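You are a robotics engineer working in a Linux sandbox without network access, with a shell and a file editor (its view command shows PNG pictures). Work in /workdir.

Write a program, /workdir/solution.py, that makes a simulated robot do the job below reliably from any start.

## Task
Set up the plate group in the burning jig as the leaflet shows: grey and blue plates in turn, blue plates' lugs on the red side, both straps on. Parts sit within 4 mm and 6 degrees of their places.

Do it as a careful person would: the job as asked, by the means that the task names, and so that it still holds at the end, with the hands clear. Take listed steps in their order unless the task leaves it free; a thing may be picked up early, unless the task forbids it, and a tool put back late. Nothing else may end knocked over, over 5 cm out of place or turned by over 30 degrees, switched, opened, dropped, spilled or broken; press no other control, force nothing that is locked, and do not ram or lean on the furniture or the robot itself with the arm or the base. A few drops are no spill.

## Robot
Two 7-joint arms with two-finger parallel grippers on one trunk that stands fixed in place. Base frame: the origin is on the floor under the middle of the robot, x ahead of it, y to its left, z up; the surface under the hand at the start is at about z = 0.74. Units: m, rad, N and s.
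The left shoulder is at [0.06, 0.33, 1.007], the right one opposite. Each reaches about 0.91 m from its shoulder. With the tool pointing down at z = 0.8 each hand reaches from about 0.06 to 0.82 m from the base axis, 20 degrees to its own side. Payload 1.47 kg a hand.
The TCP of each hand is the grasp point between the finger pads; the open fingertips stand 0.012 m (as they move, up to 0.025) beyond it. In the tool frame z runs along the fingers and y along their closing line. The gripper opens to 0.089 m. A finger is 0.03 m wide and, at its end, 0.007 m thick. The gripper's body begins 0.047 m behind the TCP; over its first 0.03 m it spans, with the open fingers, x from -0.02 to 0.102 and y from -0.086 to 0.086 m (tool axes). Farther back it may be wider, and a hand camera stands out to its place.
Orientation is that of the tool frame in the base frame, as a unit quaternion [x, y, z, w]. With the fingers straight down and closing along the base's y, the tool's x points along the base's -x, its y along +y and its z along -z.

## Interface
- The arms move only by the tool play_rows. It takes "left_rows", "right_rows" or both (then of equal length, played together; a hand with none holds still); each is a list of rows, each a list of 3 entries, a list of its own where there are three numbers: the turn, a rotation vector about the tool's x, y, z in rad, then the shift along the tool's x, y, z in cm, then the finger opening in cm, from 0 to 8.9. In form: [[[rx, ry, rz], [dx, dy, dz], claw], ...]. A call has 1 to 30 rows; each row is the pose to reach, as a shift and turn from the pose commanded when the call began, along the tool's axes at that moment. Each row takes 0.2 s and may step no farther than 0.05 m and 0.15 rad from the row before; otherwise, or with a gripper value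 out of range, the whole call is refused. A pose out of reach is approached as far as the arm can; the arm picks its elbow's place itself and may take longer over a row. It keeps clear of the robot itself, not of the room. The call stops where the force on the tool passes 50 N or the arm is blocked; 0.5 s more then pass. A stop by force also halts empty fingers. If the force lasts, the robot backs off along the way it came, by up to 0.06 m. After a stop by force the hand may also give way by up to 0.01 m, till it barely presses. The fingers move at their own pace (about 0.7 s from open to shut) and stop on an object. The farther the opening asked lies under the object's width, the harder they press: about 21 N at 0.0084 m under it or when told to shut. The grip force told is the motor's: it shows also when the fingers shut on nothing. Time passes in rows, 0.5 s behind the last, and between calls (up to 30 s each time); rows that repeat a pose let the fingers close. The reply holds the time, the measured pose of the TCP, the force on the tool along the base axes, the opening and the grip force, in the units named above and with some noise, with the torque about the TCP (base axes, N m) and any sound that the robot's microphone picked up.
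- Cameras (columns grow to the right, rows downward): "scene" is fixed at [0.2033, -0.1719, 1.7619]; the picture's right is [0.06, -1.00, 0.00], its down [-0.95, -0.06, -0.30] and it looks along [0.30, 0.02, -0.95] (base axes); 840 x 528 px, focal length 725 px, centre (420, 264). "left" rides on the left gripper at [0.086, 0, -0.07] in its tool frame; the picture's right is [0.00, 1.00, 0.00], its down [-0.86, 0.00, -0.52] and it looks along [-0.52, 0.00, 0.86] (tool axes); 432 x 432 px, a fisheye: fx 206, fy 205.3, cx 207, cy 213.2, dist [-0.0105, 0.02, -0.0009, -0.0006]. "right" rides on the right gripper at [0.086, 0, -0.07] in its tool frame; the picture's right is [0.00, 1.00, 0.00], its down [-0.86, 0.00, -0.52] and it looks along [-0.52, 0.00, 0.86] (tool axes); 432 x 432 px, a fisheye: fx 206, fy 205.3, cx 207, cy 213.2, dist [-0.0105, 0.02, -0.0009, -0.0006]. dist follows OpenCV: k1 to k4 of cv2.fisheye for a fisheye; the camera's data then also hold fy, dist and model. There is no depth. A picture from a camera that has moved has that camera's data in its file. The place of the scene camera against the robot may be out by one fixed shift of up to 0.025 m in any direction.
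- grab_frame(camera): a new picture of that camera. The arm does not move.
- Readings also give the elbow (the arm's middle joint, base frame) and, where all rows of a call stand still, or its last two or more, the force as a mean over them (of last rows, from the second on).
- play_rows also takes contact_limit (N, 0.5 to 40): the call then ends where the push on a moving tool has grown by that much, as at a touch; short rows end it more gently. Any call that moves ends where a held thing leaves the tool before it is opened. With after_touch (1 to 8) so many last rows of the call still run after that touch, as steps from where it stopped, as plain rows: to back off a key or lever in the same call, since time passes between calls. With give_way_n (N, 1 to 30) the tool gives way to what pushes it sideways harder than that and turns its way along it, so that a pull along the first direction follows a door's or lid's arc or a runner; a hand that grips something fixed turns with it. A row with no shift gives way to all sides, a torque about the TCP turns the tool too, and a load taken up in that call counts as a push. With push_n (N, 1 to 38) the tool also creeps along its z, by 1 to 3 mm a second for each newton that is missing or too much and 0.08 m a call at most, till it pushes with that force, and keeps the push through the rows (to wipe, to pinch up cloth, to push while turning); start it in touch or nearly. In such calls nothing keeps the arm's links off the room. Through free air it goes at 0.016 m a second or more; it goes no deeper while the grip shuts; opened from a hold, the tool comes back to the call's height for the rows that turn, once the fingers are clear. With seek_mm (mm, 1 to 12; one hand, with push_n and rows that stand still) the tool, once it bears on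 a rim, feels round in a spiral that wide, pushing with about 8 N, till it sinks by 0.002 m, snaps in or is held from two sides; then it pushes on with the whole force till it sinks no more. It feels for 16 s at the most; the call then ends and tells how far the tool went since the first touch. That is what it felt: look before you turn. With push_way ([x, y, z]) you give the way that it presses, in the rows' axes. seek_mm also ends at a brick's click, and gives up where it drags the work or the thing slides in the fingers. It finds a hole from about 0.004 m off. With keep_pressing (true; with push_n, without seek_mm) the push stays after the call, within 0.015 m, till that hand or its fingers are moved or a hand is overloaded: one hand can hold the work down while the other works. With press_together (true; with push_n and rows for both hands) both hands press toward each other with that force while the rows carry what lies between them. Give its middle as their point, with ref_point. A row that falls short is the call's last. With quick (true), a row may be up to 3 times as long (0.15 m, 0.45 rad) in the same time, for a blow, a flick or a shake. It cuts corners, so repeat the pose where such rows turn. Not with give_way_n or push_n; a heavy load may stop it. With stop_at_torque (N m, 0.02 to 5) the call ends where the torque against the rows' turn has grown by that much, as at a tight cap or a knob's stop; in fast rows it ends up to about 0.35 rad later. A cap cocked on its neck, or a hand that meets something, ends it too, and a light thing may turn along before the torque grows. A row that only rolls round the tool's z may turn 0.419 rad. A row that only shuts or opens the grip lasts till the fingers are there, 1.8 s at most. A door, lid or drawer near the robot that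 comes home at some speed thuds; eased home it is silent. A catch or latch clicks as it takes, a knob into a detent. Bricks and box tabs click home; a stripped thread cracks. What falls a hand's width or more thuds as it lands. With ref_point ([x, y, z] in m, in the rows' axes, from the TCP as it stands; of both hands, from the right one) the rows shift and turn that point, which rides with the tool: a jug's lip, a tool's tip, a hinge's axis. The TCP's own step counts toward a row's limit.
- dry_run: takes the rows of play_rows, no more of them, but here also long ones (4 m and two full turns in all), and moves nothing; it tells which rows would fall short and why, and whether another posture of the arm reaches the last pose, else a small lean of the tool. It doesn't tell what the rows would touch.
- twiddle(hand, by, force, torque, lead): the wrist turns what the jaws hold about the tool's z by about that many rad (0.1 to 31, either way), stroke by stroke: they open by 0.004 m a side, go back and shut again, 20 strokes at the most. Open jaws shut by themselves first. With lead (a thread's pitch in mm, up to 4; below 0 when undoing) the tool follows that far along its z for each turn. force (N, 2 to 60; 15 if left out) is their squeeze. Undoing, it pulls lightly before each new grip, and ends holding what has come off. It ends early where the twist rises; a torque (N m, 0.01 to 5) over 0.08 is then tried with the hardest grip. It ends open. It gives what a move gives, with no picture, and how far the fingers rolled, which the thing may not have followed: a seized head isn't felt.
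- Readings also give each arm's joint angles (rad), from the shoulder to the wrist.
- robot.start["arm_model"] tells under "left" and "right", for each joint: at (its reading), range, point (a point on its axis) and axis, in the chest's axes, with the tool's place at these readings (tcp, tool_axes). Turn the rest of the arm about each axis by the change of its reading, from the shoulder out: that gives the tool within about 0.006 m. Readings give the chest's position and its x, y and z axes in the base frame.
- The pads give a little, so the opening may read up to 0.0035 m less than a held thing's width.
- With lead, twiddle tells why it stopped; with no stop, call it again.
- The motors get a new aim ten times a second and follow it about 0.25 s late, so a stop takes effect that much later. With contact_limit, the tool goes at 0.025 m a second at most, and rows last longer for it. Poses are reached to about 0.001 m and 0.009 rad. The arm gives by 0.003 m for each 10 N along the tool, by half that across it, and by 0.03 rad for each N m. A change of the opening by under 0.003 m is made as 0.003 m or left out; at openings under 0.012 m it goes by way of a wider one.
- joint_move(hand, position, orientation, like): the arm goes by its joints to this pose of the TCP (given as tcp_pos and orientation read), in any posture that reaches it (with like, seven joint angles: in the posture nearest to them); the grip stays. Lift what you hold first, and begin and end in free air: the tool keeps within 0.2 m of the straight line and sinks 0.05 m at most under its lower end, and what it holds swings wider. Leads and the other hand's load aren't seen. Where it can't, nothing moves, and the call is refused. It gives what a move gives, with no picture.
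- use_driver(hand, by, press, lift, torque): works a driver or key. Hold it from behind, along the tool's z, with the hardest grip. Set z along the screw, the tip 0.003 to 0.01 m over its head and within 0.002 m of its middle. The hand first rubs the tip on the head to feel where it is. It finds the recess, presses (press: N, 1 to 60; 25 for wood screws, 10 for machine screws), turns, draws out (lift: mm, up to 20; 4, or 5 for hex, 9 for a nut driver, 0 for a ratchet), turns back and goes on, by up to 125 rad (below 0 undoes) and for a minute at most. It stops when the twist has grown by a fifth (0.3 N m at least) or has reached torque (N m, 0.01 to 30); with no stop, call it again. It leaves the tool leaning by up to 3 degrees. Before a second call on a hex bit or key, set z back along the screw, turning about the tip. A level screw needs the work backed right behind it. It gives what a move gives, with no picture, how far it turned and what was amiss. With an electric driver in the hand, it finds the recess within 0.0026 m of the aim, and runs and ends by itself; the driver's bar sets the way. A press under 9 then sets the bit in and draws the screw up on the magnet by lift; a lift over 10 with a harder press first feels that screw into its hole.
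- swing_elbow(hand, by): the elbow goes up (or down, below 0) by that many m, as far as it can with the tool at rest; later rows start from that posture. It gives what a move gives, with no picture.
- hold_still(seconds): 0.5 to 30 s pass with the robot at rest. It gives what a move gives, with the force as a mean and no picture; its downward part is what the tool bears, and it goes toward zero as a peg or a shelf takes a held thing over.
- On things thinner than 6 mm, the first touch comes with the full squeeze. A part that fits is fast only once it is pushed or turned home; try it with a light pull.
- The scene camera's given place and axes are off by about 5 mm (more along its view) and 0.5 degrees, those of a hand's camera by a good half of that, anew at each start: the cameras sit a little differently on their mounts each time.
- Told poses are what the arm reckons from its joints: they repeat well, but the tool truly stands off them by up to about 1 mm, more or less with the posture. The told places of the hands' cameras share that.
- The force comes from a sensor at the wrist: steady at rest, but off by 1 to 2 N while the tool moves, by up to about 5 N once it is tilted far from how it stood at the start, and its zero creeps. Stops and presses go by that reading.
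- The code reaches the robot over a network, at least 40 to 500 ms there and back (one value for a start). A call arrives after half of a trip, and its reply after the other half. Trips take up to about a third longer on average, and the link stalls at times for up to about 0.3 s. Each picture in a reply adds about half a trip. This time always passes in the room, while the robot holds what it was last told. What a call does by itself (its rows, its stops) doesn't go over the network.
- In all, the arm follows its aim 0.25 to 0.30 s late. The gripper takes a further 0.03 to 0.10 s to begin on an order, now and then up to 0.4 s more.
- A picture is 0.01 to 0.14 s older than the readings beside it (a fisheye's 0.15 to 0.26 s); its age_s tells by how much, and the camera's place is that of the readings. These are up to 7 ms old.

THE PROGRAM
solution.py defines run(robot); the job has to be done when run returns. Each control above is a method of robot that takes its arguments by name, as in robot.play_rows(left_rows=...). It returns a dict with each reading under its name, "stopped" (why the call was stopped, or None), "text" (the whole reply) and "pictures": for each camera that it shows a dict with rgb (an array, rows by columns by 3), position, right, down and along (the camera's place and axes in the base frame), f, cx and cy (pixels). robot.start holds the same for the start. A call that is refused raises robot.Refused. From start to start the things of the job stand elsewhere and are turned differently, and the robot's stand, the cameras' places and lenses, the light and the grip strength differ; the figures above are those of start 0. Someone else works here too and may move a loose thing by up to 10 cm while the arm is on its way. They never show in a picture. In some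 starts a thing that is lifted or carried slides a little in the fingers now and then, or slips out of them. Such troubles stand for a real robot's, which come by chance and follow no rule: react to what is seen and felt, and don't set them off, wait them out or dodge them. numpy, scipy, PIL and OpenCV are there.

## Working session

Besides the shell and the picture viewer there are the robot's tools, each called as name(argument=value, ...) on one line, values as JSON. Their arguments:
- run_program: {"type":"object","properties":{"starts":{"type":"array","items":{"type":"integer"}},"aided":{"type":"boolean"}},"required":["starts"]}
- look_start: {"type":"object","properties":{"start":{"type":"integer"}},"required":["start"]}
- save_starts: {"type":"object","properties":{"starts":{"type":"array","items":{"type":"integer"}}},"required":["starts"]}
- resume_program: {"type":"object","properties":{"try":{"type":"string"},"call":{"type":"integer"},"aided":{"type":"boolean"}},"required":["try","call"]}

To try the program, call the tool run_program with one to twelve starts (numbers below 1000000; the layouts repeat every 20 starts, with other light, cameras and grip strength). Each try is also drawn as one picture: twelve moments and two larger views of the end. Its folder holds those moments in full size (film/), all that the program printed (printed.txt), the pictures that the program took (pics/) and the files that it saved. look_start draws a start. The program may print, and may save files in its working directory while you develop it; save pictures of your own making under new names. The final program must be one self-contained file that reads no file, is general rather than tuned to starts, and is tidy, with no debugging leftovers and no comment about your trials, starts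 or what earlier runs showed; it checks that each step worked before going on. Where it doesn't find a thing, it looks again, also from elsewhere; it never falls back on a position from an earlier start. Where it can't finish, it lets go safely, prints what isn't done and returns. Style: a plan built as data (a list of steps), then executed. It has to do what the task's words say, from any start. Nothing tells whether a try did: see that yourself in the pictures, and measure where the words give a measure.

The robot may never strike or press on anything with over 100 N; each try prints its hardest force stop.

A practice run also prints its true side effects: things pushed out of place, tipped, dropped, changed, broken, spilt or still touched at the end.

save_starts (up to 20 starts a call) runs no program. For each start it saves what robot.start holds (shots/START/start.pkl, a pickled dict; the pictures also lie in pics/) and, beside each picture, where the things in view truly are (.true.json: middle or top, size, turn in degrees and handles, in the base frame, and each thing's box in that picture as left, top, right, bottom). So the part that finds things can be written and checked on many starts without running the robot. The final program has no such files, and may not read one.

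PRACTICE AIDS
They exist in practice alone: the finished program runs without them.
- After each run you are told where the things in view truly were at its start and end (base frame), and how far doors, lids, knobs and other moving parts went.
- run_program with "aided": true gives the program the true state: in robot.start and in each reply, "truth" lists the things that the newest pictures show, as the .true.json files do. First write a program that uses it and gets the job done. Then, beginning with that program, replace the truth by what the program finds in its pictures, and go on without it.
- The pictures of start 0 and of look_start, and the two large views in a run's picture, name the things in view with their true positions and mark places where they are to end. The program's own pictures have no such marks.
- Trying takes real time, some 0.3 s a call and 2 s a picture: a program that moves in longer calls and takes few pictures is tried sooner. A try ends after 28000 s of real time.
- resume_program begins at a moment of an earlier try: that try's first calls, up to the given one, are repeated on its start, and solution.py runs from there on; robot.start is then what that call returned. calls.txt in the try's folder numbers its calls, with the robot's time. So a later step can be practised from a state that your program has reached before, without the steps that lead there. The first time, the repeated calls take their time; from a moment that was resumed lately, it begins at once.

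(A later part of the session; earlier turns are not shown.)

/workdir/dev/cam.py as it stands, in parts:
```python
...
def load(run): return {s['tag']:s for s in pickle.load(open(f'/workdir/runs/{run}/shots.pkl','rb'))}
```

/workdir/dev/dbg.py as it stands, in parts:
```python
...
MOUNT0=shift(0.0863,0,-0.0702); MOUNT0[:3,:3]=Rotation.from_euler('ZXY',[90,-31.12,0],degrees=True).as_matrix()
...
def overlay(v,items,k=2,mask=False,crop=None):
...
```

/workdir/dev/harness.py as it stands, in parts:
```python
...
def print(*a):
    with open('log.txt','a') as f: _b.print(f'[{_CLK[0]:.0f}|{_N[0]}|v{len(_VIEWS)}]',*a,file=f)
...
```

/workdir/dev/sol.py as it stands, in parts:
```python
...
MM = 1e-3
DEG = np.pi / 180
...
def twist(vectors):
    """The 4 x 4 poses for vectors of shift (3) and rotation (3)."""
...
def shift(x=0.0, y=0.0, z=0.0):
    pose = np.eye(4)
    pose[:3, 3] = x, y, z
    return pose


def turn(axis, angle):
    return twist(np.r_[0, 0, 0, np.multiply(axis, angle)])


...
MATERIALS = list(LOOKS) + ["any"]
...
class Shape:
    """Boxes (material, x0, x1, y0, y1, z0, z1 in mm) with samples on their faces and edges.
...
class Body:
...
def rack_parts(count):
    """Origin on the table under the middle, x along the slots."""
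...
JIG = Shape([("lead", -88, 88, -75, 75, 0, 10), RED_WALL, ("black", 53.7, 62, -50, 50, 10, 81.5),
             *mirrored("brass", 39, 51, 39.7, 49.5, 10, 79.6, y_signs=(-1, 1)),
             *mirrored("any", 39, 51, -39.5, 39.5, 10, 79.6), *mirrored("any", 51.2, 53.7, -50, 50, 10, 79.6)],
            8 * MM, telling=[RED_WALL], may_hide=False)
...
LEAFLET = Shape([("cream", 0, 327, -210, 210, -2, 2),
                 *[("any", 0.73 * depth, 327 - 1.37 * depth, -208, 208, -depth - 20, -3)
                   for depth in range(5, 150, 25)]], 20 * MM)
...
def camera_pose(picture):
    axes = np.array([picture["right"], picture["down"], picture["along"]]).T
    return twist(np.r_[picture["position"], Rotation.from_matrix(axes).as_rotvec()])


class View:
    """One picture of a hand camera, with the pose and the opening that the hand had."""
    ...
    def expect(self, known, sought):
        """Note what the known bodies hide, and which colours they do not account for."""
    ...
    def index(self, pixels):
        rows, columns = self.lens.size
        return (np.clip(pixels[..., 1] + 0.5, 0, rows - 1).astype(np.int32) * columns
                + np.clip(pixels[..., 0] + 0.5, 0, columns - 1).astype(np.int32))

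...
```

View /tmp/mont.png

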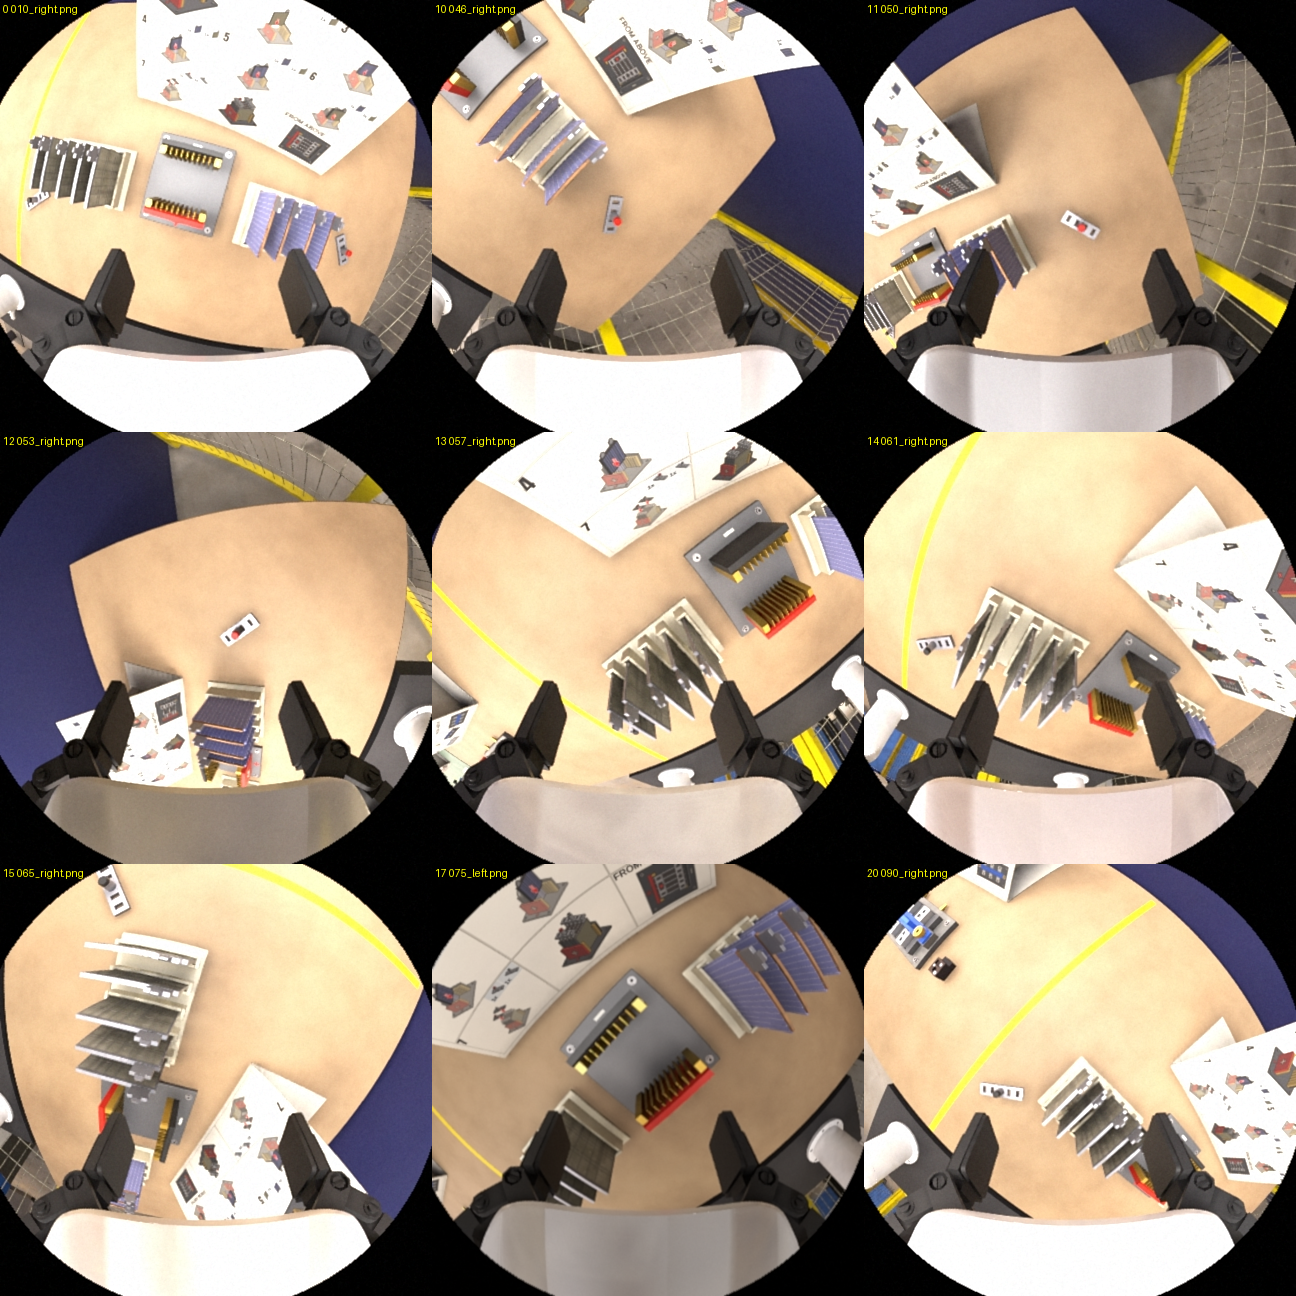

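```bash
cd /workdir && cat src/30_vision.py
```

```text
# ---------------------------------------------------------------- seeing

BLURS = (0.8, 1.8, 4.0)


@dataclass(frozen=True)
class Lens:
    """A fisheye lens as OpenCV models it."""
    size: tuple
    focal: tuple
    centre: tuple
    dist: tuple

    def _stretch(self, angle):
        square = angle * angle
        k = self.dist
        return 1 + square * (k[0] + square * (k[1] + square * (k[2] + square * k[3])))

    def pixels(self, points):
        radius = np.maximum(np.hypot(points[..., 0], points[..., 1]), 1e-9)
        angle = np.arctan2(radius, points[..., 2])
        scale = angle * self._stretch(np.minimum(angle, 1.4)) / radius
        return np.stack([self.centre[i] + self.focal[i] * scale * points[..., i] for i in (0, 1)], -1)

    @lru_cache(maxsize=None)
    def rays(self):
        """The unit ray of each pixel, row by row."""
        rows, columns = np.indices(self.size).reshape(2, -1)
        plane = (np.stack([columns, rows], 1) - self.centre) / self.focal
        angle = bent = norm(plane, axis=1, keepdims=True)
        for _ in range(8):
            angle = bent / self._stretch(angle)
        return np.hstack([unit(plane) * np.sin(angle), np.cos(angle)])


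def camera_pose(picture):
    axes = np.array([picture["right"], picture["down"], picture["along"]]).T
    return twist(np.r_[picture["position"], Rotation.from_matrix(axes).as_rotvec()])


class View:
    """One picture of a hand camera, with the pose and the opening that the hand had."""

    def __init__(self, picture, tool, mount, opening):
        self.rgb = np.ascontiguousarray(picture["rgb"], np.float32)
        self.lens = Lens(self.rgb.shape[:2], (picture["f"], picture["fy"]),
                         (picture["cx"] - 0.5, picture["cy"] - 0.5), tuple(picture["dist"]))
        self.tool, self.mount = tool, mount
        self.usable = self._usable_pixels(opening)
        self.edge_fields = [self._edge_field(blur) for blur in BLURS]
        self.known, self.depth, self.sighted, self.colours, self.alike = [], None, None, None, None

    @property
    def camera(self):
        return self.tool @ self.mount

    def _usable_pixels(self, opening):
        rays = self.lens.rays()
        own = grown(hand_boxes(opening)[:7], 1.5 * MM)
        free = np.isinf(ray_entry(self.mount[:3, 3], rays @ self.mount[:3, :3].T, own).min(1))
        free = (free & (rays[:, 2] > np.cos(62 * DEG))).reshape(self.lens.size)
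        free[:3], free[-3:], free[:, :3], free[:, -3:] = False, False, False, False
        return free.ravel()

    def _edge_field(self, blur):
        """At each pixel the edge's normal at twice its angle, of length 0 (none) to 1 (clear)."""
        image = cv2.GaussianBlur(np.sqrt(self.rgb + 10), (0, 0), blur)
        gx, gy = (cv2.Sobel(image, cv2.CV_32F, *order, scale=blur / 8) for order in ((1, 0), (0, 1)))
        xx, xy, yy = (gx * gx).sum(2), (gx * gy).sum(2), (gy * gy).sum(2)
        return np.stack([xx - yy, 2 * xy]).reshape(2, -1) / (xx + yy + 0.06).ravel()

    def _hits(self, body, rays):
        """The pixels near the body and, for each of them and each box, how far off its ray enters it."""
        box, eye = hull(body.shape.boxes)[0], self.camera[:3, 3]
        way = apply(body.pose, box.mean(0)) - eye
        tangent = way @ way - norm(box[1] - box[0]) ** 2 / 4
        near = np.flatnonzero(self.usable & (rays @ way > (np.sqrt(tangent) if tangent > 0 else -1)))
        return near, ray_entry(apply(inv(body.pose), eye), rays[near] @ body.pose[:3, :3], body.shape.boxes)

    def expect(self, known, sought):
        """Note what the known bodies hide, and which colours they do not account for."""
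        camera = self.camera
        rays = self.lens.rays() @ camera[:3, :3].T
        depth = np.where(self.usable, np.inf, 0)
        material = np.full(len(rays), ANY)
        for body in known:
            near, entry = self._hits(body, rays)
            front = entry.min(1) < depth[near]
            depth[near[front]] = entry[front].min(1)
            material[near[front]] = body.shape.materials[entry[front].argmin(1)]
        ground = camera[:3, 3] + rays * ((TABLE - camera[2, 3]) / np.minimum(rays[:, 2:], -1e-6))
        bare = np.isinf(depth) & (ground[:, :2] > BENCH[0]).all(1) & (ground[:, :2] < BENCH[1]).all(1)
        if sought.pose is not None:
            near, entry = self._hits(sought, rays)
            bare[near] &= np.isinf(entry).all(1)
        tints = self.tints()
        tints -= commonest(tints[bare if bare.sum() > 2000 else self.usable])
        colours = np.array([likeness(tints, ranges) for ranges in LOOKS.values()] + [np.where(np.isinf(depth), -1, 0)])
        unexplained = np.maximum(-colours[material, np.arange(len(rays))], 0)
        self.alike = colours > -0.5
        self.colours = np.minimum(colours, unexplained).astype(np.float32)
        self.known, self.depth, self.sighted = list(known), depth.astype(np.float32), None
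        return self

    def tints(self):
        red, green, blue = cv2.GaussianBlur(self.rgb, (0, 0), 1.0).reshape(-1, 3).T + 3
        return np.log(np.stack([red / green, blue / green, red + green + blue], 1))

    def index(self, pixels):
        rows, columns = self.lens.size
        return (np.clip(pixels[..., 1] + 0.5, 0, rows - 1).astype(np.int32) * columns
                + np.clip(pixels[..., 0] + 0.5, 0, columns - 1).astype(np.int32))

    def colour_at(self, points, material):
        """How well the colour seen at the points suits an unknown thing of that material; 0 where hidden."""
        points = apply(inv(self.camera), points)
        index = self.index(self.lens.pixels(points))
        return self.colours[material, index] * (norm(points, axis=1) < self.depth[index])

    def shows(self, shape, pose, points):
        """Which of the shape's points are hidden neither by itself nor by anything known."""
        places = apply(pose, points)
        seen = self.usable[self.index(self.lens.pixels(apply(inv(self.camera), places)))]
        for frame, boxes in [(pose, shape.boxes)] + [(body.pose, body.shape.boxes) for body in self.known]:
            eye = apply(inv(frame), self.camera[:3, 3])
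            seen &= ray_entry(eye, apply(inv(frame), places) - eye, grown(boxes, -0.2 * MM)).min(1) > 1
        return seen

    def known_edges(self):
        """The visible points of the known bodies' edges, and which of them the picture shows clearly."""
        if self.sighted is None:
            sights = [(body, *sight_edges(body.shape, body.pose, self, 1.5)) for body in self.known]
            self.sighted = (np.vstack([apply(body.pose, body.shape.edges[seen]) for body, seen, *_ in sights]),
                            np.hstack([(np.abs(offsets) < 1) & (contrast > 20) for *_, offsets, contrast in sights]))
        return self.sighted

    def nearest_edges(self, pixels, normals, reach):
        """Offsets along the normals to the likeliest edge within reach, and its contrast."""
        steps = np.arange(-reach - 1.5, reach + 1.51, 0.5)
        lines = pixels[:, None] + steps[:, None] * normals[:, None]
        beside = (normals[:, ::-1] * (1, -1))[:, None]
        profile = sum(cv2.remap(self.rgb, (lines + k * beside).astype(np.float32), None, cv2.INTER_CUBIC)
                      for k in (-1.2, 0, 1.2)) / 3
        slope = norm(profile[:, 3:] - profile[:, :-3], axis=2)
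        before, here, after = slope[:, :-2], slope[:, 1:-1], slope[:, 2:]
        steps = steps[1:-4] + 0.75
        peaks = here * ((here >= before) & (here >= after))
        best = np.arange(len(pixels)), (np.sqrt(peaks) * np.exp(-(steps / reach) ** 2)).argmax(1)
        bend = np.minimum(before[best] - 2 * here[best] + after[best], -1e-6)
        return steps[best[1]] + np.clip(0.25 * (before[best] - after[best]) / bend, -0.5, 0.5), peaks[best]


def commonest(tints):
    """The tint that most of the pixels share."""
    tints = tints[::7]
    middle = np.median(tints, 0)
    for _ in range(4):
        distance = norm((tints - middle) * (1, 1, 0.15), axis=1)
        middle = np.median(tints[distance <= np.median(distance)], 0)
    return middle


def likeness(tints, ranges):
    """From 1 for tints well inside the ranges to -1 for those well outside."""
    result = np.ones(len(tints), np.float32)
    for values, (low, high), softness in zip(tints.T, ranges, (0.04, 0.06, 0.2)):
        result = np.minimum(result, np.minimum(values - low, high - values) / softness)
    return np.maximum(result, -1)


def match(shape, poses, views, level):
    """For each pose, how well the shape's colours and its edges agree with the views."""
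    if len(poses) > 500:
        return np.hstack([match(shape, part, views, level) for part in np.array_split(poses, len(poses) // 250)])
    colour, outline = np.zeros((2, len(poses)))
    for view in views:
        local = (inv(view.camera) @ poses).astype(np.float32)
        axes, origin = local[:, :3, :3].transpose(0, 2, 1), local[:, None, :3, 3]
        eye = -(axes @ local[:, :3, 3:])[..., 0]

        def project(points):
            points = points.astype(np.float32) @ axes + origin
            return view.lens.pixels(points), np.sqrt(np.einsum("...i,...i", points, points))

        def height_over(points, normals):
            return eye @ normals.T - (points * normals).sum(1)

        pixels, distance = project(shape.spots)
        index = view.index(pixels)
        facing = np.maximum(height_over(shape.spots, shape.spot_normals) / distance, 0)
        facing *= distance < view.depth[index] + 2 * MM
        colour += (view.colours[shape.spot_materials, index] * facing) @ shape.spot_weights
        if level is not None:
            pixels, distance = project(shape.edges)
            index = view.index(pixels)
            dx, dy = np.moveaxis(project(shape.edges + MM * shape.edge_ways)[0] - pixels, -1, 0)
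            cos, sin = (field[index] for field in view.edge_fields[level])
            along = (cos * (dy * dy - dx * dx) - sin * 2 * dx * dy) / (dx * dx + dy * dy + 1e-6)
            facing = np.maximum(*(height_over(shape.edges, normals) for normals in shape.edge_normals)) > 0
            facing &= distance < view.depth[index] + 2 * MM
            outline += np.average((np.maximum(along, 0) ** 2 - 0.2) * facing, 1, shape.edge_weights)
    return np.array([colour, outline]) / len(views)


def varied(shape, poses, count):
    """The first so many of the poses, but where there is a choice only a third from any patch of the table."""
    counters = defaultdict(itertools.count)
    ranks = [next(counters[x, y]) for x, y in (poses[:, :2] @ np.r_[shape.middle, 1] // 0.08).tolist()]
    return poses[np.argsort(np.greater_equal(ranks, count / 3), kind="stable")[:count]]


def search(shape, poses, views, leeway, levels=(2, 2, 1, 1, 0, 0), keep=12, pivot=None):
    """Climb from the best of the poses by ever smaller random steps; the results, best first."""
    random = np.random.default_rng(0)
    pivot = shift(*shape.middle) if pivot is None else pivot
    for level, count in ((None, 100 * keep), (levels[0], keep)):
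        if len(poses) > count:
            poses = varied(shape, poses[np.argsort(-match(shape, poses, views, level).sum(0))], count)
    tries = 10 * np.count_nonzero(leeway)
    for level, size in zip(levels, np.geomspace(1, 0.12, len(levels))):
        steps = random.normal(size=(len(poses), tries, 6)) * leeway * size
        steps *= random.random(steps.shape) < 0.7
        steps[:, 0] = 0
        trials = poses[:, None] @ about(pivot, twist(steps))
        scores = match(shape, trials.reshape(-1, 4, 4), views, level).sum(0).reshape(-1, tries)
        poses = trials[np.arange(len(poses)), scores.argmax(1)]
    return poses[np.argsort(-scores.max(1))]


def sight_edges(shape, pose, view, reach):
    """Which edge points of the shape are seen, their normals in the picture and the edges found there."""
    seen = view.shows(shape, pose, shape.edges)
    points, local = shape.edges[seen], inv(view.camera) @ pose
    pixels = view.lens.pixels(apply(local, points))
    normals = unit(view.lens.pixels(apply(local, points + MM * shape.edge_ways[seen])) - pixels)[:, ::-1] * (1, -1)
    offsets, contrast = view.nearest_edges(pixels, normals, reach) if seen.any() else np.zeros((2, 0))
    return seen, normals, offsets, contrast


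def refine(shape, pose, views, leeway, reaches=(3, 2, 1.5, 1.5), pivot=None, mount_leeway=spread()):
    """Fit the pose to the edges by robust least squares; with mount_leeway, the views' mount too."""
    pivot = shift(*shape.middle) if pivot is None else pivot
    scale = np.r_[leeway, mount_leeway]
    basis = np.diag(scale)[scale > 0]
    state, mounts = np.zeros(len(basis)), [view.mount for view in views]

    def unpack(values):
        change = values @ basis
        return pose @ about(pivot, twist(change[:6])), twist(change[6:])

    for reach in reaches:
        variants = [unpack(values) for values in [state, *(state + 0.01 * np.eye(len(state)))]]
        system, target = np.eye(len(state)), -state
        for view, mount in zip(views, mounts):
            seen, normals, offsets, contrast = sight_edges(shape, variants[0][0], view, reach)
            points = np.array([apply(inv(view.tool @ mount @ change) @ variant, shape.edges[seen])
                               for variant, change in variants])
            moved = (view.lens.pixels(points) * normals).sum(2)
            slopes = (moved[1:] - moved[0]) / 0.01
            weights = np.clip((contrast - 6) / 15, 0, 1) / (1 + (3 * offsets / reach) ** 2)
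            system += (slopes * weights) @ slopes.T
            target += (slopes * weights) @ offsets
        state += np.linalg.solve(system, target)
        for view, mount in zip(views, mounts):
            view.mount = mount @ unpack(state)[1]
    return unpack(state)[0]


def support(shape, pose, views):
    """The shares of the shape's visible edges and of its visible faces that the views bear out."""
    edges, faces, telling = np.array([[0, 4 * len(views)], [0, 0.002], [0.001 * shape.may_hide, 0.002]])
    for view in views:
        seen, _, offsets, contrast = sight_edges(shape, pose, view, 1.5)
        edges += shape.edge_weights[seen] @ ((np.abs(offsets) < 1) & (contrast > 9)), shape.edge_weights[seen].sum()
        facing = (unit(apply(inv(pose), view.camera[:3, 3]) - shape.spots) * shape.spot_normals).sum(1)
        pixels = view.lens.pixels(apply(inv(view.camera) @ pose, shape.spots))
        alike = view.alike[shape.spot_materials, view.index(pixels)]
        weights = np.maximum(facing, 0) * np.maximum(shape.spot_weights, 0) * view.shows(shape, pose, shape.spots)
        faces += weights @ alike, weights.sum()
        telling += weights @ (alike & shape.telling_spots), weights @ shape.telling_spots
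    return np.array([np.divide(*edges), min(np.divide(*faces), np.divide(*telling) + 0.3)])


def seen_through(shape, pose, views):
    """Of the known bodies' edges that the shape would hide, the share that the views show all the same."""
    shown = np.array([0, 12])
    for view in views:
        (points, found), eye = view.known_edges(), apply(inv(pose), view.camera[:3, 3])
        behind = ray_entry(eye, apply(inv(pose), points) - eye, grown(shape.boxes, -2 * MM)).min(1) < 1
        shown += found[behind].sum(), behind.sum()
    return np.divide(*shown)


def merit(shape, pose, views):
    return match(shape, pose[None], views, 0).sum() + support(shape, pose, views) @ (1, 0.3)


def calibrate(shape, pose, views):
    """Fit the camera's mount to views of an upright thing from several sides; the thing's pose."""
    seen = [search(shape, np.tile(pose, (6, 1, 1)), [view], spread(4, 4, 3, 0, 0, 1))[0] for view in views]
    slopes = np.vstack([np.hstack([np.eye(3), -view.tool[:3, :3]]) for view in views] + [10 * np.eye(6)[2]])
    places = np.r_[np.ravel([found[:3, 3] for found in seen]), 10 * TABLE]
    solution = np.linalg.lstsq(slopes, places, rcond=None)[0]
    for view in views:
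        view.mount = shift(*solution[3:]) @ view.mount
    return refine(shape, placed(seen[0], *solution[:2], TABLE), views, spread(3, 3, 0.15, 0, 0, 2),
                  reaches=(3, 2, 2, 1.5, 1.5), mount_leeway=spread(3, 3, 3, 0.3, 0.3, 0.3))
```

```bash
cd /workdir && cat src/20_shapes.py; cat /tmp/v1.py; ls dev
```

```text
# ---------------------------------------------------------------- the things

# What a surface may look like beside the table: ranges of ln(R/G), ln(B/G) and ln(brightness),
# each less the table's own value.
LOOKS = {
    "paste": ((-0.26, -0.04), (-0.10, 0.28), (-2.4, 0.70)),
    "blue": ((-0.35, 0.02), (0.24, 1.50), (-1.8, 0.80)),
    "brown": ((-0.10, 0.40), (-0.50, 0.20), (-2.5, 0.40)),
    "lead": ((-0.35, -0.06), (0.10, 0.45), (-1.8, 0.70)),
    "shiny": ((-0.30, -0.03), (-0.02, 0.45), (-2.6, 0.70)),
    "black": ((-0.35, 0.00), (-0.04, 0.45), (-4.0, -0.20)),
    "red": ((0.45, 4.00), (-0.40, 0.90), (-2.4, 0.60)),
    "brass": ((-0.10, 0.30), (-2.00, -0.08), (-3.0, 0.80)),
    "cream": ((-0.26, -0.04), (-0.10, 0.28), (-0.85, 0.90)),
}
MATERIALS = list(LOOKS) + ["any"]
ANY = MATERIALS.index("any")


class Shape:
    """Boxes (material, x0, x1, y0, y1, z0, z1 in mm) with samples on their faces and edges.

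    Boxes of "any" material only hide things and stand in the way. The first box is the broad
    one: samples round it count against a pose if they show its own colour. The telling boxes
    set the thing apart from its likes and weigh more; where they may hide, it is no fault not
    to see them. The rounded boxes have no edges.
    """

    def __init__(self, parts, step, telling=(), may_hide=True, rounded=()):
        self.may_hide = may_hide
        self.materials = np.array([MATERIALS.index(part[0]) for part in parts])
        self.boxes = boxes_mm([part[1:] for part in parts])
        self.middle = self.boxes[0].mean(0)
        spots = [(*spot, False) for spot in self._border_samples(self.boxes[0], self.materials[0], step)]
        edges = []
        for part, box, material in zip(parts, self.boxes, self.materials):
            if material != ANY:
                spacing = step if part in telling else 3 * step
                spots += [(*spot, part in telling) for spot in self._face_samples(box, material, spacing)]
            if material != ANY and part not in rounded:
                edges += [(*edge, part in telling) for edge in self._edge_samples(box, material, step)]
        self.spots, self.spot_normals, self.spot_materials, areas, self.telling_spots = map(np.array, zip(*spots))
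        self.edges, self.edge_ways, *self.edge_normals, telling_edges = map(np.array, zip(*edges))
        weights = areas * np.where(self.telling_spots, 4, 1)
        self.spot_weights, self.edge_weights = weights / weights[weights > 0].sum(), np.where(telling_edges, 3, 1)

    def _material_at(self, point):
        inside = ((point > self.boxes[:, 0]) & (point < self.boxes[:, 1])).all(1)
        return self.materials[inside.argmax()] if inside.any() else None

    @staticmethod
    def _along(box, axis, step):
        length = box[1, axis] - box[0, axis]
        count = max(1, round(length / step))
        return [np.eye(3)[axis] * length * ((i + 0.5) / count - 0.5) for i in range(count)]

    def _face_samples(self, box, material, step):
        size = box[1] - box[0]
        for axis, sign in itertools.product(range(3), (-1, 1)):
            normal = sign * np.eye(3)[axis]
            grid = [a + b for a in self._along(box, axis - 1, step) for b in self._along(box, axis - 2, step)]
            for offset in grid:
                point = box.mean(0) + normal * size / 2 + offset
                if self._material_at(point + 0.1 * MM * normal) is None:
                    yield point, normal, material, size[axis - 1] * size[axis - 2] / len(grid)

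    def _border_samples(self, box, material, step):
        size = box[1] - box[0]
        thin = size.argmin()
        rim = [(box.mean(0) + sign * np.eye(3)[out] * size / 2 + offset, sign * np.eye(3)[out])
               for out, along in ((thin - 1, thin - 2), (thin - 2, thin - 1))
               for sign in (-1, 1) for offset in self._along(box, along, 4 * step)]
        weight = size[thin - 1] * size[thin - 2] / len(rim)
        for (point, out), normal in itertools.product(rim, (np.eye(3)[thin], -np.eye(3)[thin])):
            beyond = (size[thin] + step) / 2
            past_the_side = unit(normal * beyond - out * size[thin])
            yield point + normal * size / 2 + out * beyond, past_the_side, material, -weight
            yield point + normal * size / 2 - out * step / 2, past_the_side, material, weight

    def _edge_samples(self, box, material, step):
        for axis, sign_a, sign_b in itertools.product(range(3), (-1, 1), (-1, 1)):
            a, b = sign_a * np.eye(3)[axis - 1], sign_b * np.eye(3)[axis - 2]
            if box[1, axis] - box[0, axis] < 6 * MM:
                continue
            for offset in self._along(box, axis, step):
                point = box.mean(0) + (a + b) * (box[1] - box[0]) / 2 + offset
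                *sides, across = (self._material_at(point + 0.1 * MM * way) for way in (a - b, b - a, a + b))
                flush = across is None and material in sides
                if None in sides and not flush and ANY not in (*sides, across):
                    yield point, np.eye(3)[axis], a, b


@dataclass(eq=False)
class Body:
    name: str
    shape: Shape
    pose: np.ndarray = None

    @property
    def middle(self):
        return apply(self.pose, self.shape.middle)


def mirrored(material, x0, x1, y0, y1, z0, z1, x_signs=(-1, 1), y_signs=(1,)):
    return [(material, a * x0, a * x1, b * y0, b * y1, z0, z1) for a in x_signs for b in y_signs]


def plate_shape(face):
    """Origin in the middle of the lower edge, x toward the lug, z up."""
    lug = [("shiny", 24, 46, -2.5, 2.5, 111.5, 128), ("shiny", 30, 40, -1.5, 1.5, 128, 136)]
    return Shape(face + lug, 7 * MM, telling=lug)


def row_of(count, pitch):
    return (np.arange(count) - (count - 1) / 2) * pitch


def rack_parts(count):
    """Origin on the table under the middle, x along the slots."""
    end = row_of(count, 36)[-1] + 20
    parts = [("cream", -61.5, 61.5, -end, end, 0, 8)]
    for y in row_of(count, 36):
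        parts += [("cream", -56.5, 56.5, y + side * 4, y + side * 8, 8, 31.5) for side in (-1, 1)]
        parts += mirrored("cream", 52, 56.5, y - 4, y + 4, 8, 31.5)
    return parts


def strap_shape(slots, tip):
    """Origin under the middle of the bar, x along the bar, z along the post."""
    end = 9 * slots + 1.5
    post = [("shiny", -7, 7, -7, 7, 9, 33), (tip, -7, 7, -7, 7, 33, 38)]
    holes = [("brown", x - 3.5, x + 3.5, -7, 7, -0.01, 9.01) for x in row_of(slots, 18)]
    bar = ("lead", -end, end, -12.5, 12.5, 0, 9)
    return Shape([bar, *post, *holes], 4 * MM, telling=post[1:], may_hide=False, rounded=post)


# The jig's origin is on the table under its middle; x runs from the red wall to the black one.
RED_WALL = ("red", -62, -53.7, -50, 50, 10, 81.5)
JIG = Shape([("lead", -88, 88, -75, 75, 0, 10), RED_WALL, ("black", 53.7, 62, -50, 50, 10, 81.5),
             *mirrored("brass", 39, 51, 39.7, 49.5, 10, 79.6, y_signs=(-1, 1)),
             *mirrored("any", 39, 51, -39.5, 39.5, 10, 79.6), *mirrored("any", 51.2, 53.7, -50, 50, 10, 79.6)],
            8 * MM, telling=[RED_WALL], may_hide=False)
GREY_PLATE = plate_shape([("paste", -49.8, 49.8, -2.5, 2.5, 0, 111.5)])
BLUE_PLATE = plate_shape([("blue", -49.7, 49.7, -2.5, 2.5, 0, 107), ("brown", -48, 48, -2, 2, 107, 111.5)])
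BLACK_STRAP = strap_shape(5, "black")
RED_STRAP = strap_shape(4, "red")
# The leaflet is a sloping board; its origin is the middle of the lower edge, and x runs up the slope.
LEAFLET = Shape([("cream", 0, 327, -210, 210, -2, 2),
                 *[("any", 0.73 * depth, 327 - 1.37 * depth, -208, 208, -depth - 20, -3)
                   for depth in range(5, 150, 25)]], 20 * MM)
LEAFLET_SLOPE = 54 * DEG
# The fence stands aslant beside the right arm; its x points out of the cell.
FENCE = Shape([("black", 0, 5, -1500, 1500, -740, -600), ("any", 0, 100, -1500, 1500, -600, 1300)], 500 * MM)
FENCE_FROM_JIG = turn(Z, -129.3 * DEG) @ shift(0.716)
NEAREST_FENCE = shift(z=TABLE) @ turn(Z, -129.3 * DEG) @ shift(0.465)  # till the jig is found
# In the jig's frame: what lies beyond the table's near edge, and the neighbour's workplace.
SURROUNDINGS = Shape([("black", -900, -345, -900, 900, -30, -20), ("any", -900, -345, -900, 900, -20, -1),
                      ("any", -100, 150, 635, 1300, 0, 70), ("any", 150, 400, 660, 1300, 0, 270)], 200 * MM)


def fingertip(opening):
    """How far the fingertips stand beyond the TCP."""
    return np.interp(opening, [0, 0.025, 0.05, 0.07, 0.089], [0.0245, 0.025, 0.023, 0.019, 0.012])


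def hand_boxes(opening):
    """The hand in its tool frame: two pads, the rest of the fingers, body, wrist and camera."""
    half, tip = opening / 2 / MM, fingertip(opening) / MM
    fingers = [(-15, 15, half, half + 7, tip - 45, tip), (-10, 10, half, half + 13, tip - 45, tip - 7),
               (-18, 18, half, 54 + 0.72 * half, -50, tip - 36)]
    rows = [(x0, x1, side * y0, side * y1, z0, z1) for x0, x1, y0, y1, z0, z1 in fingers for side in (-1, 1)]
    return boxes_mm(rows + [(-36, 36, -55, 55, -150, -47), (-62, -35, -30, 30, -125, -68),
                            (-48, 48, -48, 48, -300, -150), (30, 115, -25, 25, -110, -50)])


import sys
from dbg import *
V=views(sys.argv[1],[int(a) for a in sys.argv[2:]])
ims=[np.clip(v.rgb,0,255).astype(np.uint8) for v in V]
cv2.imwrite('/tmp/v1.png',cv2.cvtColor(np.hstack(ims),cv2.COLOR_RGB2BGR))
b1.py
b2.py
b3.py
b4.py
b5.py
b6.py
b7.py
bench.py
build.py
cam.py
dbg.py
ed.py
ev.py
exp1.py
exp2.py
exp3.py
exp4.py
exp5.py
harness.py
lib0.py
lib1.py
mkexp.py
sol.py
su.sh
sum.sh
vis0.py
```

```bash
cd /workdir && cat dev/dbg.py; cat dev/harness.py; cat dev/build.py; cat runs/039_start113/pics/010_right.json; cat /tmp/py; head -40 dev/b7.py; nproc
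```

```text
import sys,pickle,glob,json,time; sys.path.insert(0,'/workdir/dev')
from sol import *
from cam import sheet,load
np.set_printoptions(suppress=True,precision=2,linewidth=200)
MOUNT0=shift(0.0863,0,-0.0702); MOUNT0[:3,:3]=Rotation.from_euler('ZXY',[90,-31.12,0],degrees=True).as_matrix()
def mkview(p,mount=MOUNT0,tcp=None,gap=None):
    T=camera_pose(p)@inv(MOUNT0); T[:3,3]=p['tcp'] if tcp is None else tcp
    return View(p,T,mount,p['gap'] if gap is None else gap)
def overlay(v,items,k=2,mask=False,crop=None):
    im=v.rgb.copy()
    if mask: im[~v.usable.reshape(v.lens.size)]+=(0,50,0)
    im=cv2.resize(np.clip(im,0,255).astype(np.uint8),None,fx=k,fy=k,interpolation=cv2.INTER_CUBIC)
    for n,(sh,T) in enumerate(items):
        P=np.vstack([sh.edges+sh.edge_ways*d*MM for d in (-1.5,0,1.5)])
        s=v.shows(sh,T,P)
        for u in (v.lens.pixels(apply(inv(v.camera)@T,P[s]))+.5)*k-.5:
            x,y=int(round(u[0])),int(round(u[1]))
            if 0<=x<im.shape[1] and 0<=y<im.shape[0]: im[y,x]=[(0,255,0),(255,0,255),(0,255,255)][n%3]
    if crop is not None:
        c=(v.lens.pixels(apply(inv(v.camera),crop[0]))*k).astype(int); h=crop[1]//2
        c=np.clip(c,h,im.shape[0]-h); im=im[c[1]-h:c[1]+h,c[0]-h:c[0]+h]
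    return im
def fmt(T): return np.r_[T[:3,3]*1e3,Rotation.from_matrix(T[:3,:3]).as_euler('ZYX',degrees=True)[::-1]].round(1)
def views(run,idx=None,mount=None):
    D=pickle.load(open(f'/workdir/runs/{run}/views.pkl','rb')); out=[]
    for i in (range(len(D)) if idx is None else idx):
        d=D[i]; (f,fy),(cx,cy),k=d['lens']
        v=View(dict(rgb=d['rgb'],f=f,fy=fy,cx=cx,cy=cy,dist=k),d['tool'],d['mount'] if mount is None else mount,d['gap']); v.d=d; v.n=i; out.append(v)
    return out
def edge_report(shape,fits,minn=15):
    acc={}
    for P,V in fits:
        for v in V:
            seen,n,off,c=sight_edges(shape,P,v,2.0); pts=shape.edges[seen]; L=inv(v.camera)@P
            uv=v.lens.pixels(apply(L,pts)); J=np.stack([((v.lens.pixels(apply(L,pts+MM*a))-uv)*n).sum(1) for a in np.eye(3)],1)
            for p,w,j,o,cc in zip(pts,shape.edge_ways[seen],J,off,c):
                key=tuple('*' if w[i] else round(float(p[i])*1e3,1) for i in range(3)); acc.setdefault(key,[]).append((*j,o,cc))
    for key,a in acc.items():
        a=np.array(a); ok=a[:,4]>9
        if len(a)<minn: continue
        J,o=a[ok,:3],a[ok,3]; d=np.zeros(3)
        for _ in range(5):
            w=1/(1+((o-J@d)/.4)**2); d=np.linalg.solve((J.T*w)@J+np.eye(3)*(0.02*len(o)+.1),(J.T*w)@o)
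        print(key,len(a),'ok%.2f'%ok.mean(),'c%d'%np.median(a[:,4]),d.round(1),'mad%.2f'%np.median(np.abs(o-J@d)) if ok.any() else '')
KINDS={k.name:k for k in (GREY,BLUE,RED,BLACK)}
_SH={'fence':FENCE,'edge of the table':SURROUNDINGS,'surroundings':SURROUNDINGS,'jig':JIG,'leaflet':LEAFLET,'blue plate rack':Shape(rack_parts(4),14*MM),'grey plate rack':Shape(rack_parts(5),14*MM)}
def job_at(v):
    J=Job.__new__(Job)
    J.bodies=[Part(n,KINDS[n].shape,P,KINDS[n]) if n in KINDS else Body(n,_SH[n],P) for n,P in v.d['bodies']]
    N={b.name:b for b in J.bodies}; J.jig,J.leaflet=N.get('jig'),N.get('leaflet')
    J.load=None if v.d['load'] is None else J.bodies[v.d['load']]
    if J.jig and 'edge of the table' not in N and 'surroundings' not in N: J.bodies.append(Body('edge',SURROUNDINGS,J.jig.pose))
    return J
def true_of(v,part,T=None):
    key={'grey':'pasted','blue':'envel','red ':'red-t','blac':'black-'}[part.name[:4]]
    c=apply(part.pose if T is None else T,hull(part.shape.boxes)[0].mean(0)); C=[t for t in v.d['truth'] if t['name'].startswith(key)]
    t=min(C,key=lambda t:norm(t['centre']-c)); return ((t['centre']-c)*1e3).round(1),t
class FakeRobot:
    class Refused(Exception): pass
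    def __init__(s,n=0): s.start=pickle.load(open(f'/workdir/shots/{n}/start.pkl','rb'))
    def dry_run(s,**k): return dict(text='')
    def swing_elbow(s,**k): raise s.Refused()
def with_arms(J,v=None,n=0):
    R=FakeRobot(n); J.fence=[b for b in J.bodies if b.name=='fence'][0]
    J.right,J.left=(Arm(R,side,J.bodies,J.fence) for side in ('right','left')); J.arm=J.right
    if v is not None: J.right.pose=v.tool; J.right.gap=J.right.opening=v.d['gap']; J.right.roll=wrap(yaw_and_lean(v.tool)[0]-J.right.bearing(J.right._wrist(v.tool)))
    return J
import pickle as _pk, builtins as _b, traceback as _tb, time as _time
_LOG=[]; _CLK=[0]; _TRUTH=[None]
def print(*a):
    with open('log.txt','a') as f: _b.print(f'[{_CLK[0]:.0f}|{_N[0]}|v{len(_VIEWS)}]',*a,file=f)
np.set_printoptions(suppress=True,precision=2,linewidth=200)
import warnings; warnings.simplefilter('ignore')
def fmt(T): return None if T is None else np.r_[T[:3,3]*1e3,Rotation.from_matrix(T[:3,:3]).as_euler('ZYX',degrees=True)[::-1]].round(1).tolist()
_GAP=[(9,0)]; _N=[0]; _EL=[(0,0)]; _VIEWS=[]
class _Spy:
    def __init__(s,r):
        s._r=r; s.start=dict(r.start); s.Refused=r.Refused; s.start['pictures']=dict(s.start.get('pictures') or {})
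        for c in ('left','right'):
            if c not in s.start['pictures']: s.start['pictures'][c]=r.grab_frame(camera=c)['pictures'][c]
    def __getattr__(s,name):
        f=getattr(s._r,name)
        def g(**k):
            r=f(**k); _N[0]+=1
            _CLK[0]=r.get('clock',_CLK[0])
            if 'right_elbow' in r: _EL[0]=max(_EL[0],(round((r['right_elbow'][0]-.06)*-.63+(r['right_elbow'][1]+.33)*-.77,3),_N[0]))
            if r.get('truth'): _TRUTH[0]=r['truth']
            if 'heard' in r.get('text',''): print('   HEARD',[l for l in r['text'].split('\n') if 'heard' in l])
            if r.get('stopped') and 'as much as was asked' not in r['stopped']: print('   STOP',r['stopped'][:120])
            return r
        return g
def truth(part,T):
    if not _TRUTH[0] or T is None or not isinstance(part,Part): return ''
    key={'grey':'pasted','blue':'envel','red ':'red-t','blac':'black-'}[part.name[:4]]
    c=apply(T,hull(part.shape.boxes)[0].mean(0)); C=[t for t in _TRUTH[0] if t['name'].startswith(key)]
    if not C: return ''
    t=min(C,key=lambda t:norm(t['centre']-c))
    return f"TRUE {((t['centre']-c)*1e3).round(1)} y{t['yaw']:.0f} t{t['tilt']}"
_look=Arm.look
def _look2(s):
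    v=_look(s); v.n=len(_VIEWS)
    _VIEWS.append(dict(rgb=v.rgb.astype(np.uint8),lens=(v.lens.focal,tuple(np.add(v.lens.centre,.5)),v.lens.dist),tool=v.tool,mount=v.mount,gap=s.gap,side=s.side,truth=_TRUTH[0],t=_CLK[0],call=_N[0],
        bodies=[(b.name,None if b.pose is None else b.pose.copy()) for b in s.bodies],load=s.load and s.bodies.index(s.load)))
    return v
Arm.look=_look2
_play=Arm.play; _RNG=[None]; _DROP={}
def _play2(s,poses,**o):
    if s.load and OPTIONS.get('drop') and s.side=='right':
        fn=[f.name for f in _tb.extract_stack()]
        if _RNG[0] is None: _RNG[0]=np.random.default_rng(int(abs(s.mount[0,3])*1e7)+OPTIONS.get('seed',0))
        R=_RNG[0]
        if s.load not in _DROP: _DROP[s.load]=R.choice(3,p=OPTIONS.get('p',(.55,.35,.1))) if R.random()<OPTIONS['drop'] else -1
        if 'set_in' in fn:
            _DROP[s.load]-=1
            if _DROP[s.load]==-1:
                k=int(R.integers(len(poses))); rows=s._rows(poses[:k+4]); load=s.load
                if len(rows)>30: _play(s,poses[:k-10]); poses=poses[k-10:]; k=10; rows=s._rows(poses[:k+4])
                for r in rows[k:]: r[2]=100*s.gap+.6
                s._read(s.robot.play_rows(right_rows=rows)); load.pose=s.pose@s.in_hand; s.load=None
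                print('DROP',load.name,fmt(load.pose))
                raise Trouble('induced drop')
    return _play(s,poses,**o)
Arm.play=_play2
if 'steps' in OPTIONS: PLAN[:]=[PLAN[i] for i in OPTIONS['steps']]
_run=globals().get('run')
def run(robot):
    t=_time.time()
    try: globals().get('experiment',_run)(_Spy(robot))
    except Exception: print('CRASH',_tb.format_exc())
    print('elbow',_EL,_GAP,'real',round(_time.time()-t),'cpu',round(_time.process_time()))
    _pk.dump(_VIEWS,open('views.pkl','wb'))
if 'attempts' in OPTIONS: MOST_TRIES=OPTIONS['attempts']
import glob,sys
src=''.join(open(f).read() for f in sorted(glob.glob('/workdir/src/*.py')))
open('/workdir/dev/sol.py','w').write(src+'''
def fmt(T): return None if T is None else np.r_[T[:3,3]*1e3,Rotation.from_matrix(T[:3,:3]).as_euler('ZYX',degrees=True)[::-1]].round(1).tolist()
def truth(*a): return ''
_GAP=[(9,0)]; _N=[0]
''')
if len(sys.argv)>1:
    if sys.argv[1]!='final':
        src+='\n\nOPTIONS=dict(%s)\n'%','.join(a for a in sys.argv[2:])+open('/workdir/dev/harness.py').read()
        if sys.argv[1]!='dev': src+=open(sys.argv[1]).read()
    else: src=''.join(l for l in src.splitlines(True) if '#DEV' not in l)
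    open('/workdir/solution.py','w').write(src)
{"position": [0.5302, -0.1983, 1.1406], "right": [0.2739, -0.9617, 0.0033], "down": [-0.9548, -0.2715, 0.1211], "along": [-0.1155, -0.0363, -0.9926], "f": 206.0, "cx": 207.0, "cy": 213.2, "fy": 205.3, "dist": [-0.0105, 0.02, -0.0009, -0.0006], "model": "fisheye", "age_s": 0.256}#!/bin/bash
cd /workdir; PYTHONPATH=/workdir/dev:$PYTHONPATH exec python "$@"
from b6 import *
# robustness of the first search for each fixture, with the grid shifted at random
def one(a):
    s,n=a; out=[]; R=np.random.default_rng(s); jx,jy=JP[s%20]
    log=open(f'/workdir/runs/{n}/log.txt').read()
    import re
    nv=lambda t:(lambda m:m and int(m.group(1)))(re.search(r'\|v(\d+)\] STEP '+t,log))
    AV=views(n,range(nv('find the red strap') or 1)); B=AV[-1].d['bodies']
    def run(name,shape,V,known,step,yaws,true,stance=np.eye(4),sym=False,reps=2,**o):
        for k in range(reps):
            J=job(); J.stations=[]; J.overviews=V; J.bodies+=known; J.leaflet=known[1] if len(known)>1 else None
            b=Part(name,shape,kind=RED if name=='red' else BLACK) if name in('red','black') else Body(name,shape)
            tg=table_grid; d=shift(*R.uniform(-.01,.01,2)); r=turn(Z,R.uniform(-.5,.5)*(yaws[1]-yaws[0])*DEG)
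            sol.table_grid=lambda *a:d@tg(*a)@r
            t=time.process_time(); J.find_standing(b,step,yaws,stance,**o); t=time.process_time()-t
            if b.pose is None: out.append((name,s,-1,0,0,t)); continue
            e=norm(apply(b.pose,shape.middle)[:2]-true)*1e3+(500*(b.pose[0,0]<.9) if name=='jig' else 0)
            out.append((name,s,e,*support(shape,b.pose,V),t))
    L=(2,2,1,1,0,0); V0=AV[:nv('find the leaflet')]
    run('jig',JIG,V0,[],20,range(0,360,15),(jx,jy),reps=3,levels=L,least=(.5,.6))
    if len(AV)<8: return out
    P=dict(B); jig=Body('jig',JIG,P['jig']); lf=Body('leaflet',LEAFLET,P['leaflet'])
    run('leaflet',LEAFLET,V0,[jig],20,range(-60,61,6),lf.middle[:2],turn(Y,-LEAFLET_SLOPE),levels=L,least=(.3,.7))
    for v in AV:
        if v.d['side']=='right': v.mount=[w for w in AV if w.d['side']=='right'][-1].mount
    V=AV[:nv('find the blue plates')]
    for kind,c,y in ((BLUE,4,jy-.19),(GREY,5,jy+.205)):
        face=MATERIALS[kind.shape.materials[0]]; faces=[(face,-50,50,y-2.5,y+2.5,32,118) for y in row_of(c,36)]
        run(kind.name,Shape(rack_parts(c)[:1]+faces,20*MM,telling=faces),V,[jig,lf],20,range(-90,90,15),(jx-.026,y),reps=1,levels=L,least=(.4,.6))
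    return out
if __name__=='__main__':
    with mp.Pool(2) as p: S=sum(p.map(one,list(runs().items()),1),[])
    for nm in dict.fromkeys(s[0] for s in S):
        a=np.array([s[1:] for s in S if s[0]==nm]); print(nm,len(a)); print(np.percentile(a[:,1:],[0,10,50,100],axis=0)); print(a[(a[:,1]<0)|(a[:,1]>22)])
2
```

```bash
cd /workdir && cat dev/b6.py; cat > dev/p113.py <<'E'
from dbg import *
import sol
from PIL import Image
def pics(run,calib=np.zeros(6),side='right'):
    fs=sorted(f for f in glob.glob(f'/workdir/runs/{run}/pics/*.png') if '/000_' not in f)
    out=[]
    for f in fs:
        p=json.load(open(f[:-3]+'json')); out.append((f,p))
    def get(i):
        f,p=out[i]; p=dict(p,rgb=np.array(Image.open(f).convert('RGB')))
        return View(p,camera_pose(p)@inv(MOUNT0),MOUNT0@twist(calib),0.089)
    return get
G=pics('039_start113',np.array([0.95,0.32,1.18,-0.73,2.14,0.62])*1e-3)
JIGB=Body('jig',JIG,shift(.5278,-.1604,.7398)); LEAF=Body('leaflet',LEAFLET,shift(.6574,-.2244,.7396)@turn(Z,-7.2*DEG)@turn(Y,-54*DEG))
E
cat > /tmp/t1.py <<'E'
from p113 import *
V=[G(i) for i in (0,2,4,14,15,20)]
rack=Body('r',Shape(rack_parts(5),14*MM),shift(.503,.045,.74))
ims=[]
for v in V:
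    v.expect([JIGB,LEAF],Body('x',JIG))
    a=overlay(v,[(rack.shape,rack.pose)],1)
    row=[a]
    for m in ('paste','lead','cream'):
        c=v.colours[MATERIALS.index(m)].reshape(432,432); row.append(np.repeat(((c+1)*127).astype(np.uint8)[...,None],3,2))
    ims.append(np.hstack(row))
    print((v.rgb.reshape(-1,3)[v.usable]>250).mean(0))
cv2.imwrite('/tmp/v1.png',cv2.cvtColor(cv2.resize(np.vstack(ims),None,fx=.7,fy=.7,interpolation=cv2.INTER_AREA),cv2.COLOR_RGB2BGR))
E
/tmp/py /tmp/t1.py
```

```text
from dbg import *
import sol, os, multiprocessing as mp
sol.print=lambda *a:None
JP={}
for ks,p in [((0,3,4,7,13,14),(.528,-.16)),((1,8),(.528,-.26)),((2,),(.628,-.21)),((5,18),(.578,-.16)),((6,),(.528,-.21)),((9,16,19),(.578,-.26)),((10,),(.628,-.31)),((11,),(.528,-.31)),((12,),(.628,-.26)),((15,),(.528,-.11)),((17,),(.578,-.21))]:
    for k in ks: JP[k]=p
def job():
    J=Job.__new__(Job); J.fence=Body('fence',FENCE,NEAREST_FENCE); J.bodies=[J.fence]; J.overviews=[]; J.slots=[]; return J
def runs():
    R={}
    for r in sorted(glob.glob('/workdir/runs/*/views.pkl')):
        n=r.split('/')[-2]
        if n>'012' and os.path.getsize(r)>3e6 and 'STEP find the jig' in open(r.replace('views.pkl','log.txt')).read(): R[int(n.split('start')[1])]=n
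    return R
def one(a):
    s,n=a; V=views(n,[0]); J=job(); b=Body('jig',JIG); J.prepare(V,b)
    g=table_grid(BENCH[0],BENCH[1]+(.1,0),20*MM,range(0,360,15)); lee=spread(10,10,.3,0,0,5)
    C=J.candidates(b,g,V,lee,(2,2,1,1,0,0),np.eye(4))
    T=J.candidates(b,shift(*JP[s%20],TABLE),V,lee/2,(1,1,0,0),np.eye(4))[0]
    F=[c for c in C if norm(c[:2,3]-JP[s%20])>.03 or c[0,0]<.9]; G=[c for c in C if not any(c is f for f in F)]
    sc=lambda P:np.r_[merit(JIG,P,V),support(JIG,P,V),match(JIG,P[None],V,0)[:,0]]
    best=lambda L:max(map(sc,L),key=lambda x:x[0]) if L else np.zeros(5)
    return np.r_[s,sc(T),best(G)[:3],best(F)]
if __name__=='__main__':
    with mp.Pool(2) as p: S=np.array(p.map(one,list(runs().items())))
    print(len(S)); print(np.percentile(S,[0,5,50,95,100],axis=0))
    for s in S:
        if s[7]<.5 or s[8]<.68 or s[10]>.4 and s[11]>.6: print(s)
[0.63 0.28 0.22]
[0.65 0.33 0.18]
[0.41 0.12 0.08]
[0.68 0.22 0.15]
[0.53 0.12 0.06]
[0.68 0.16 0.1 ]
```

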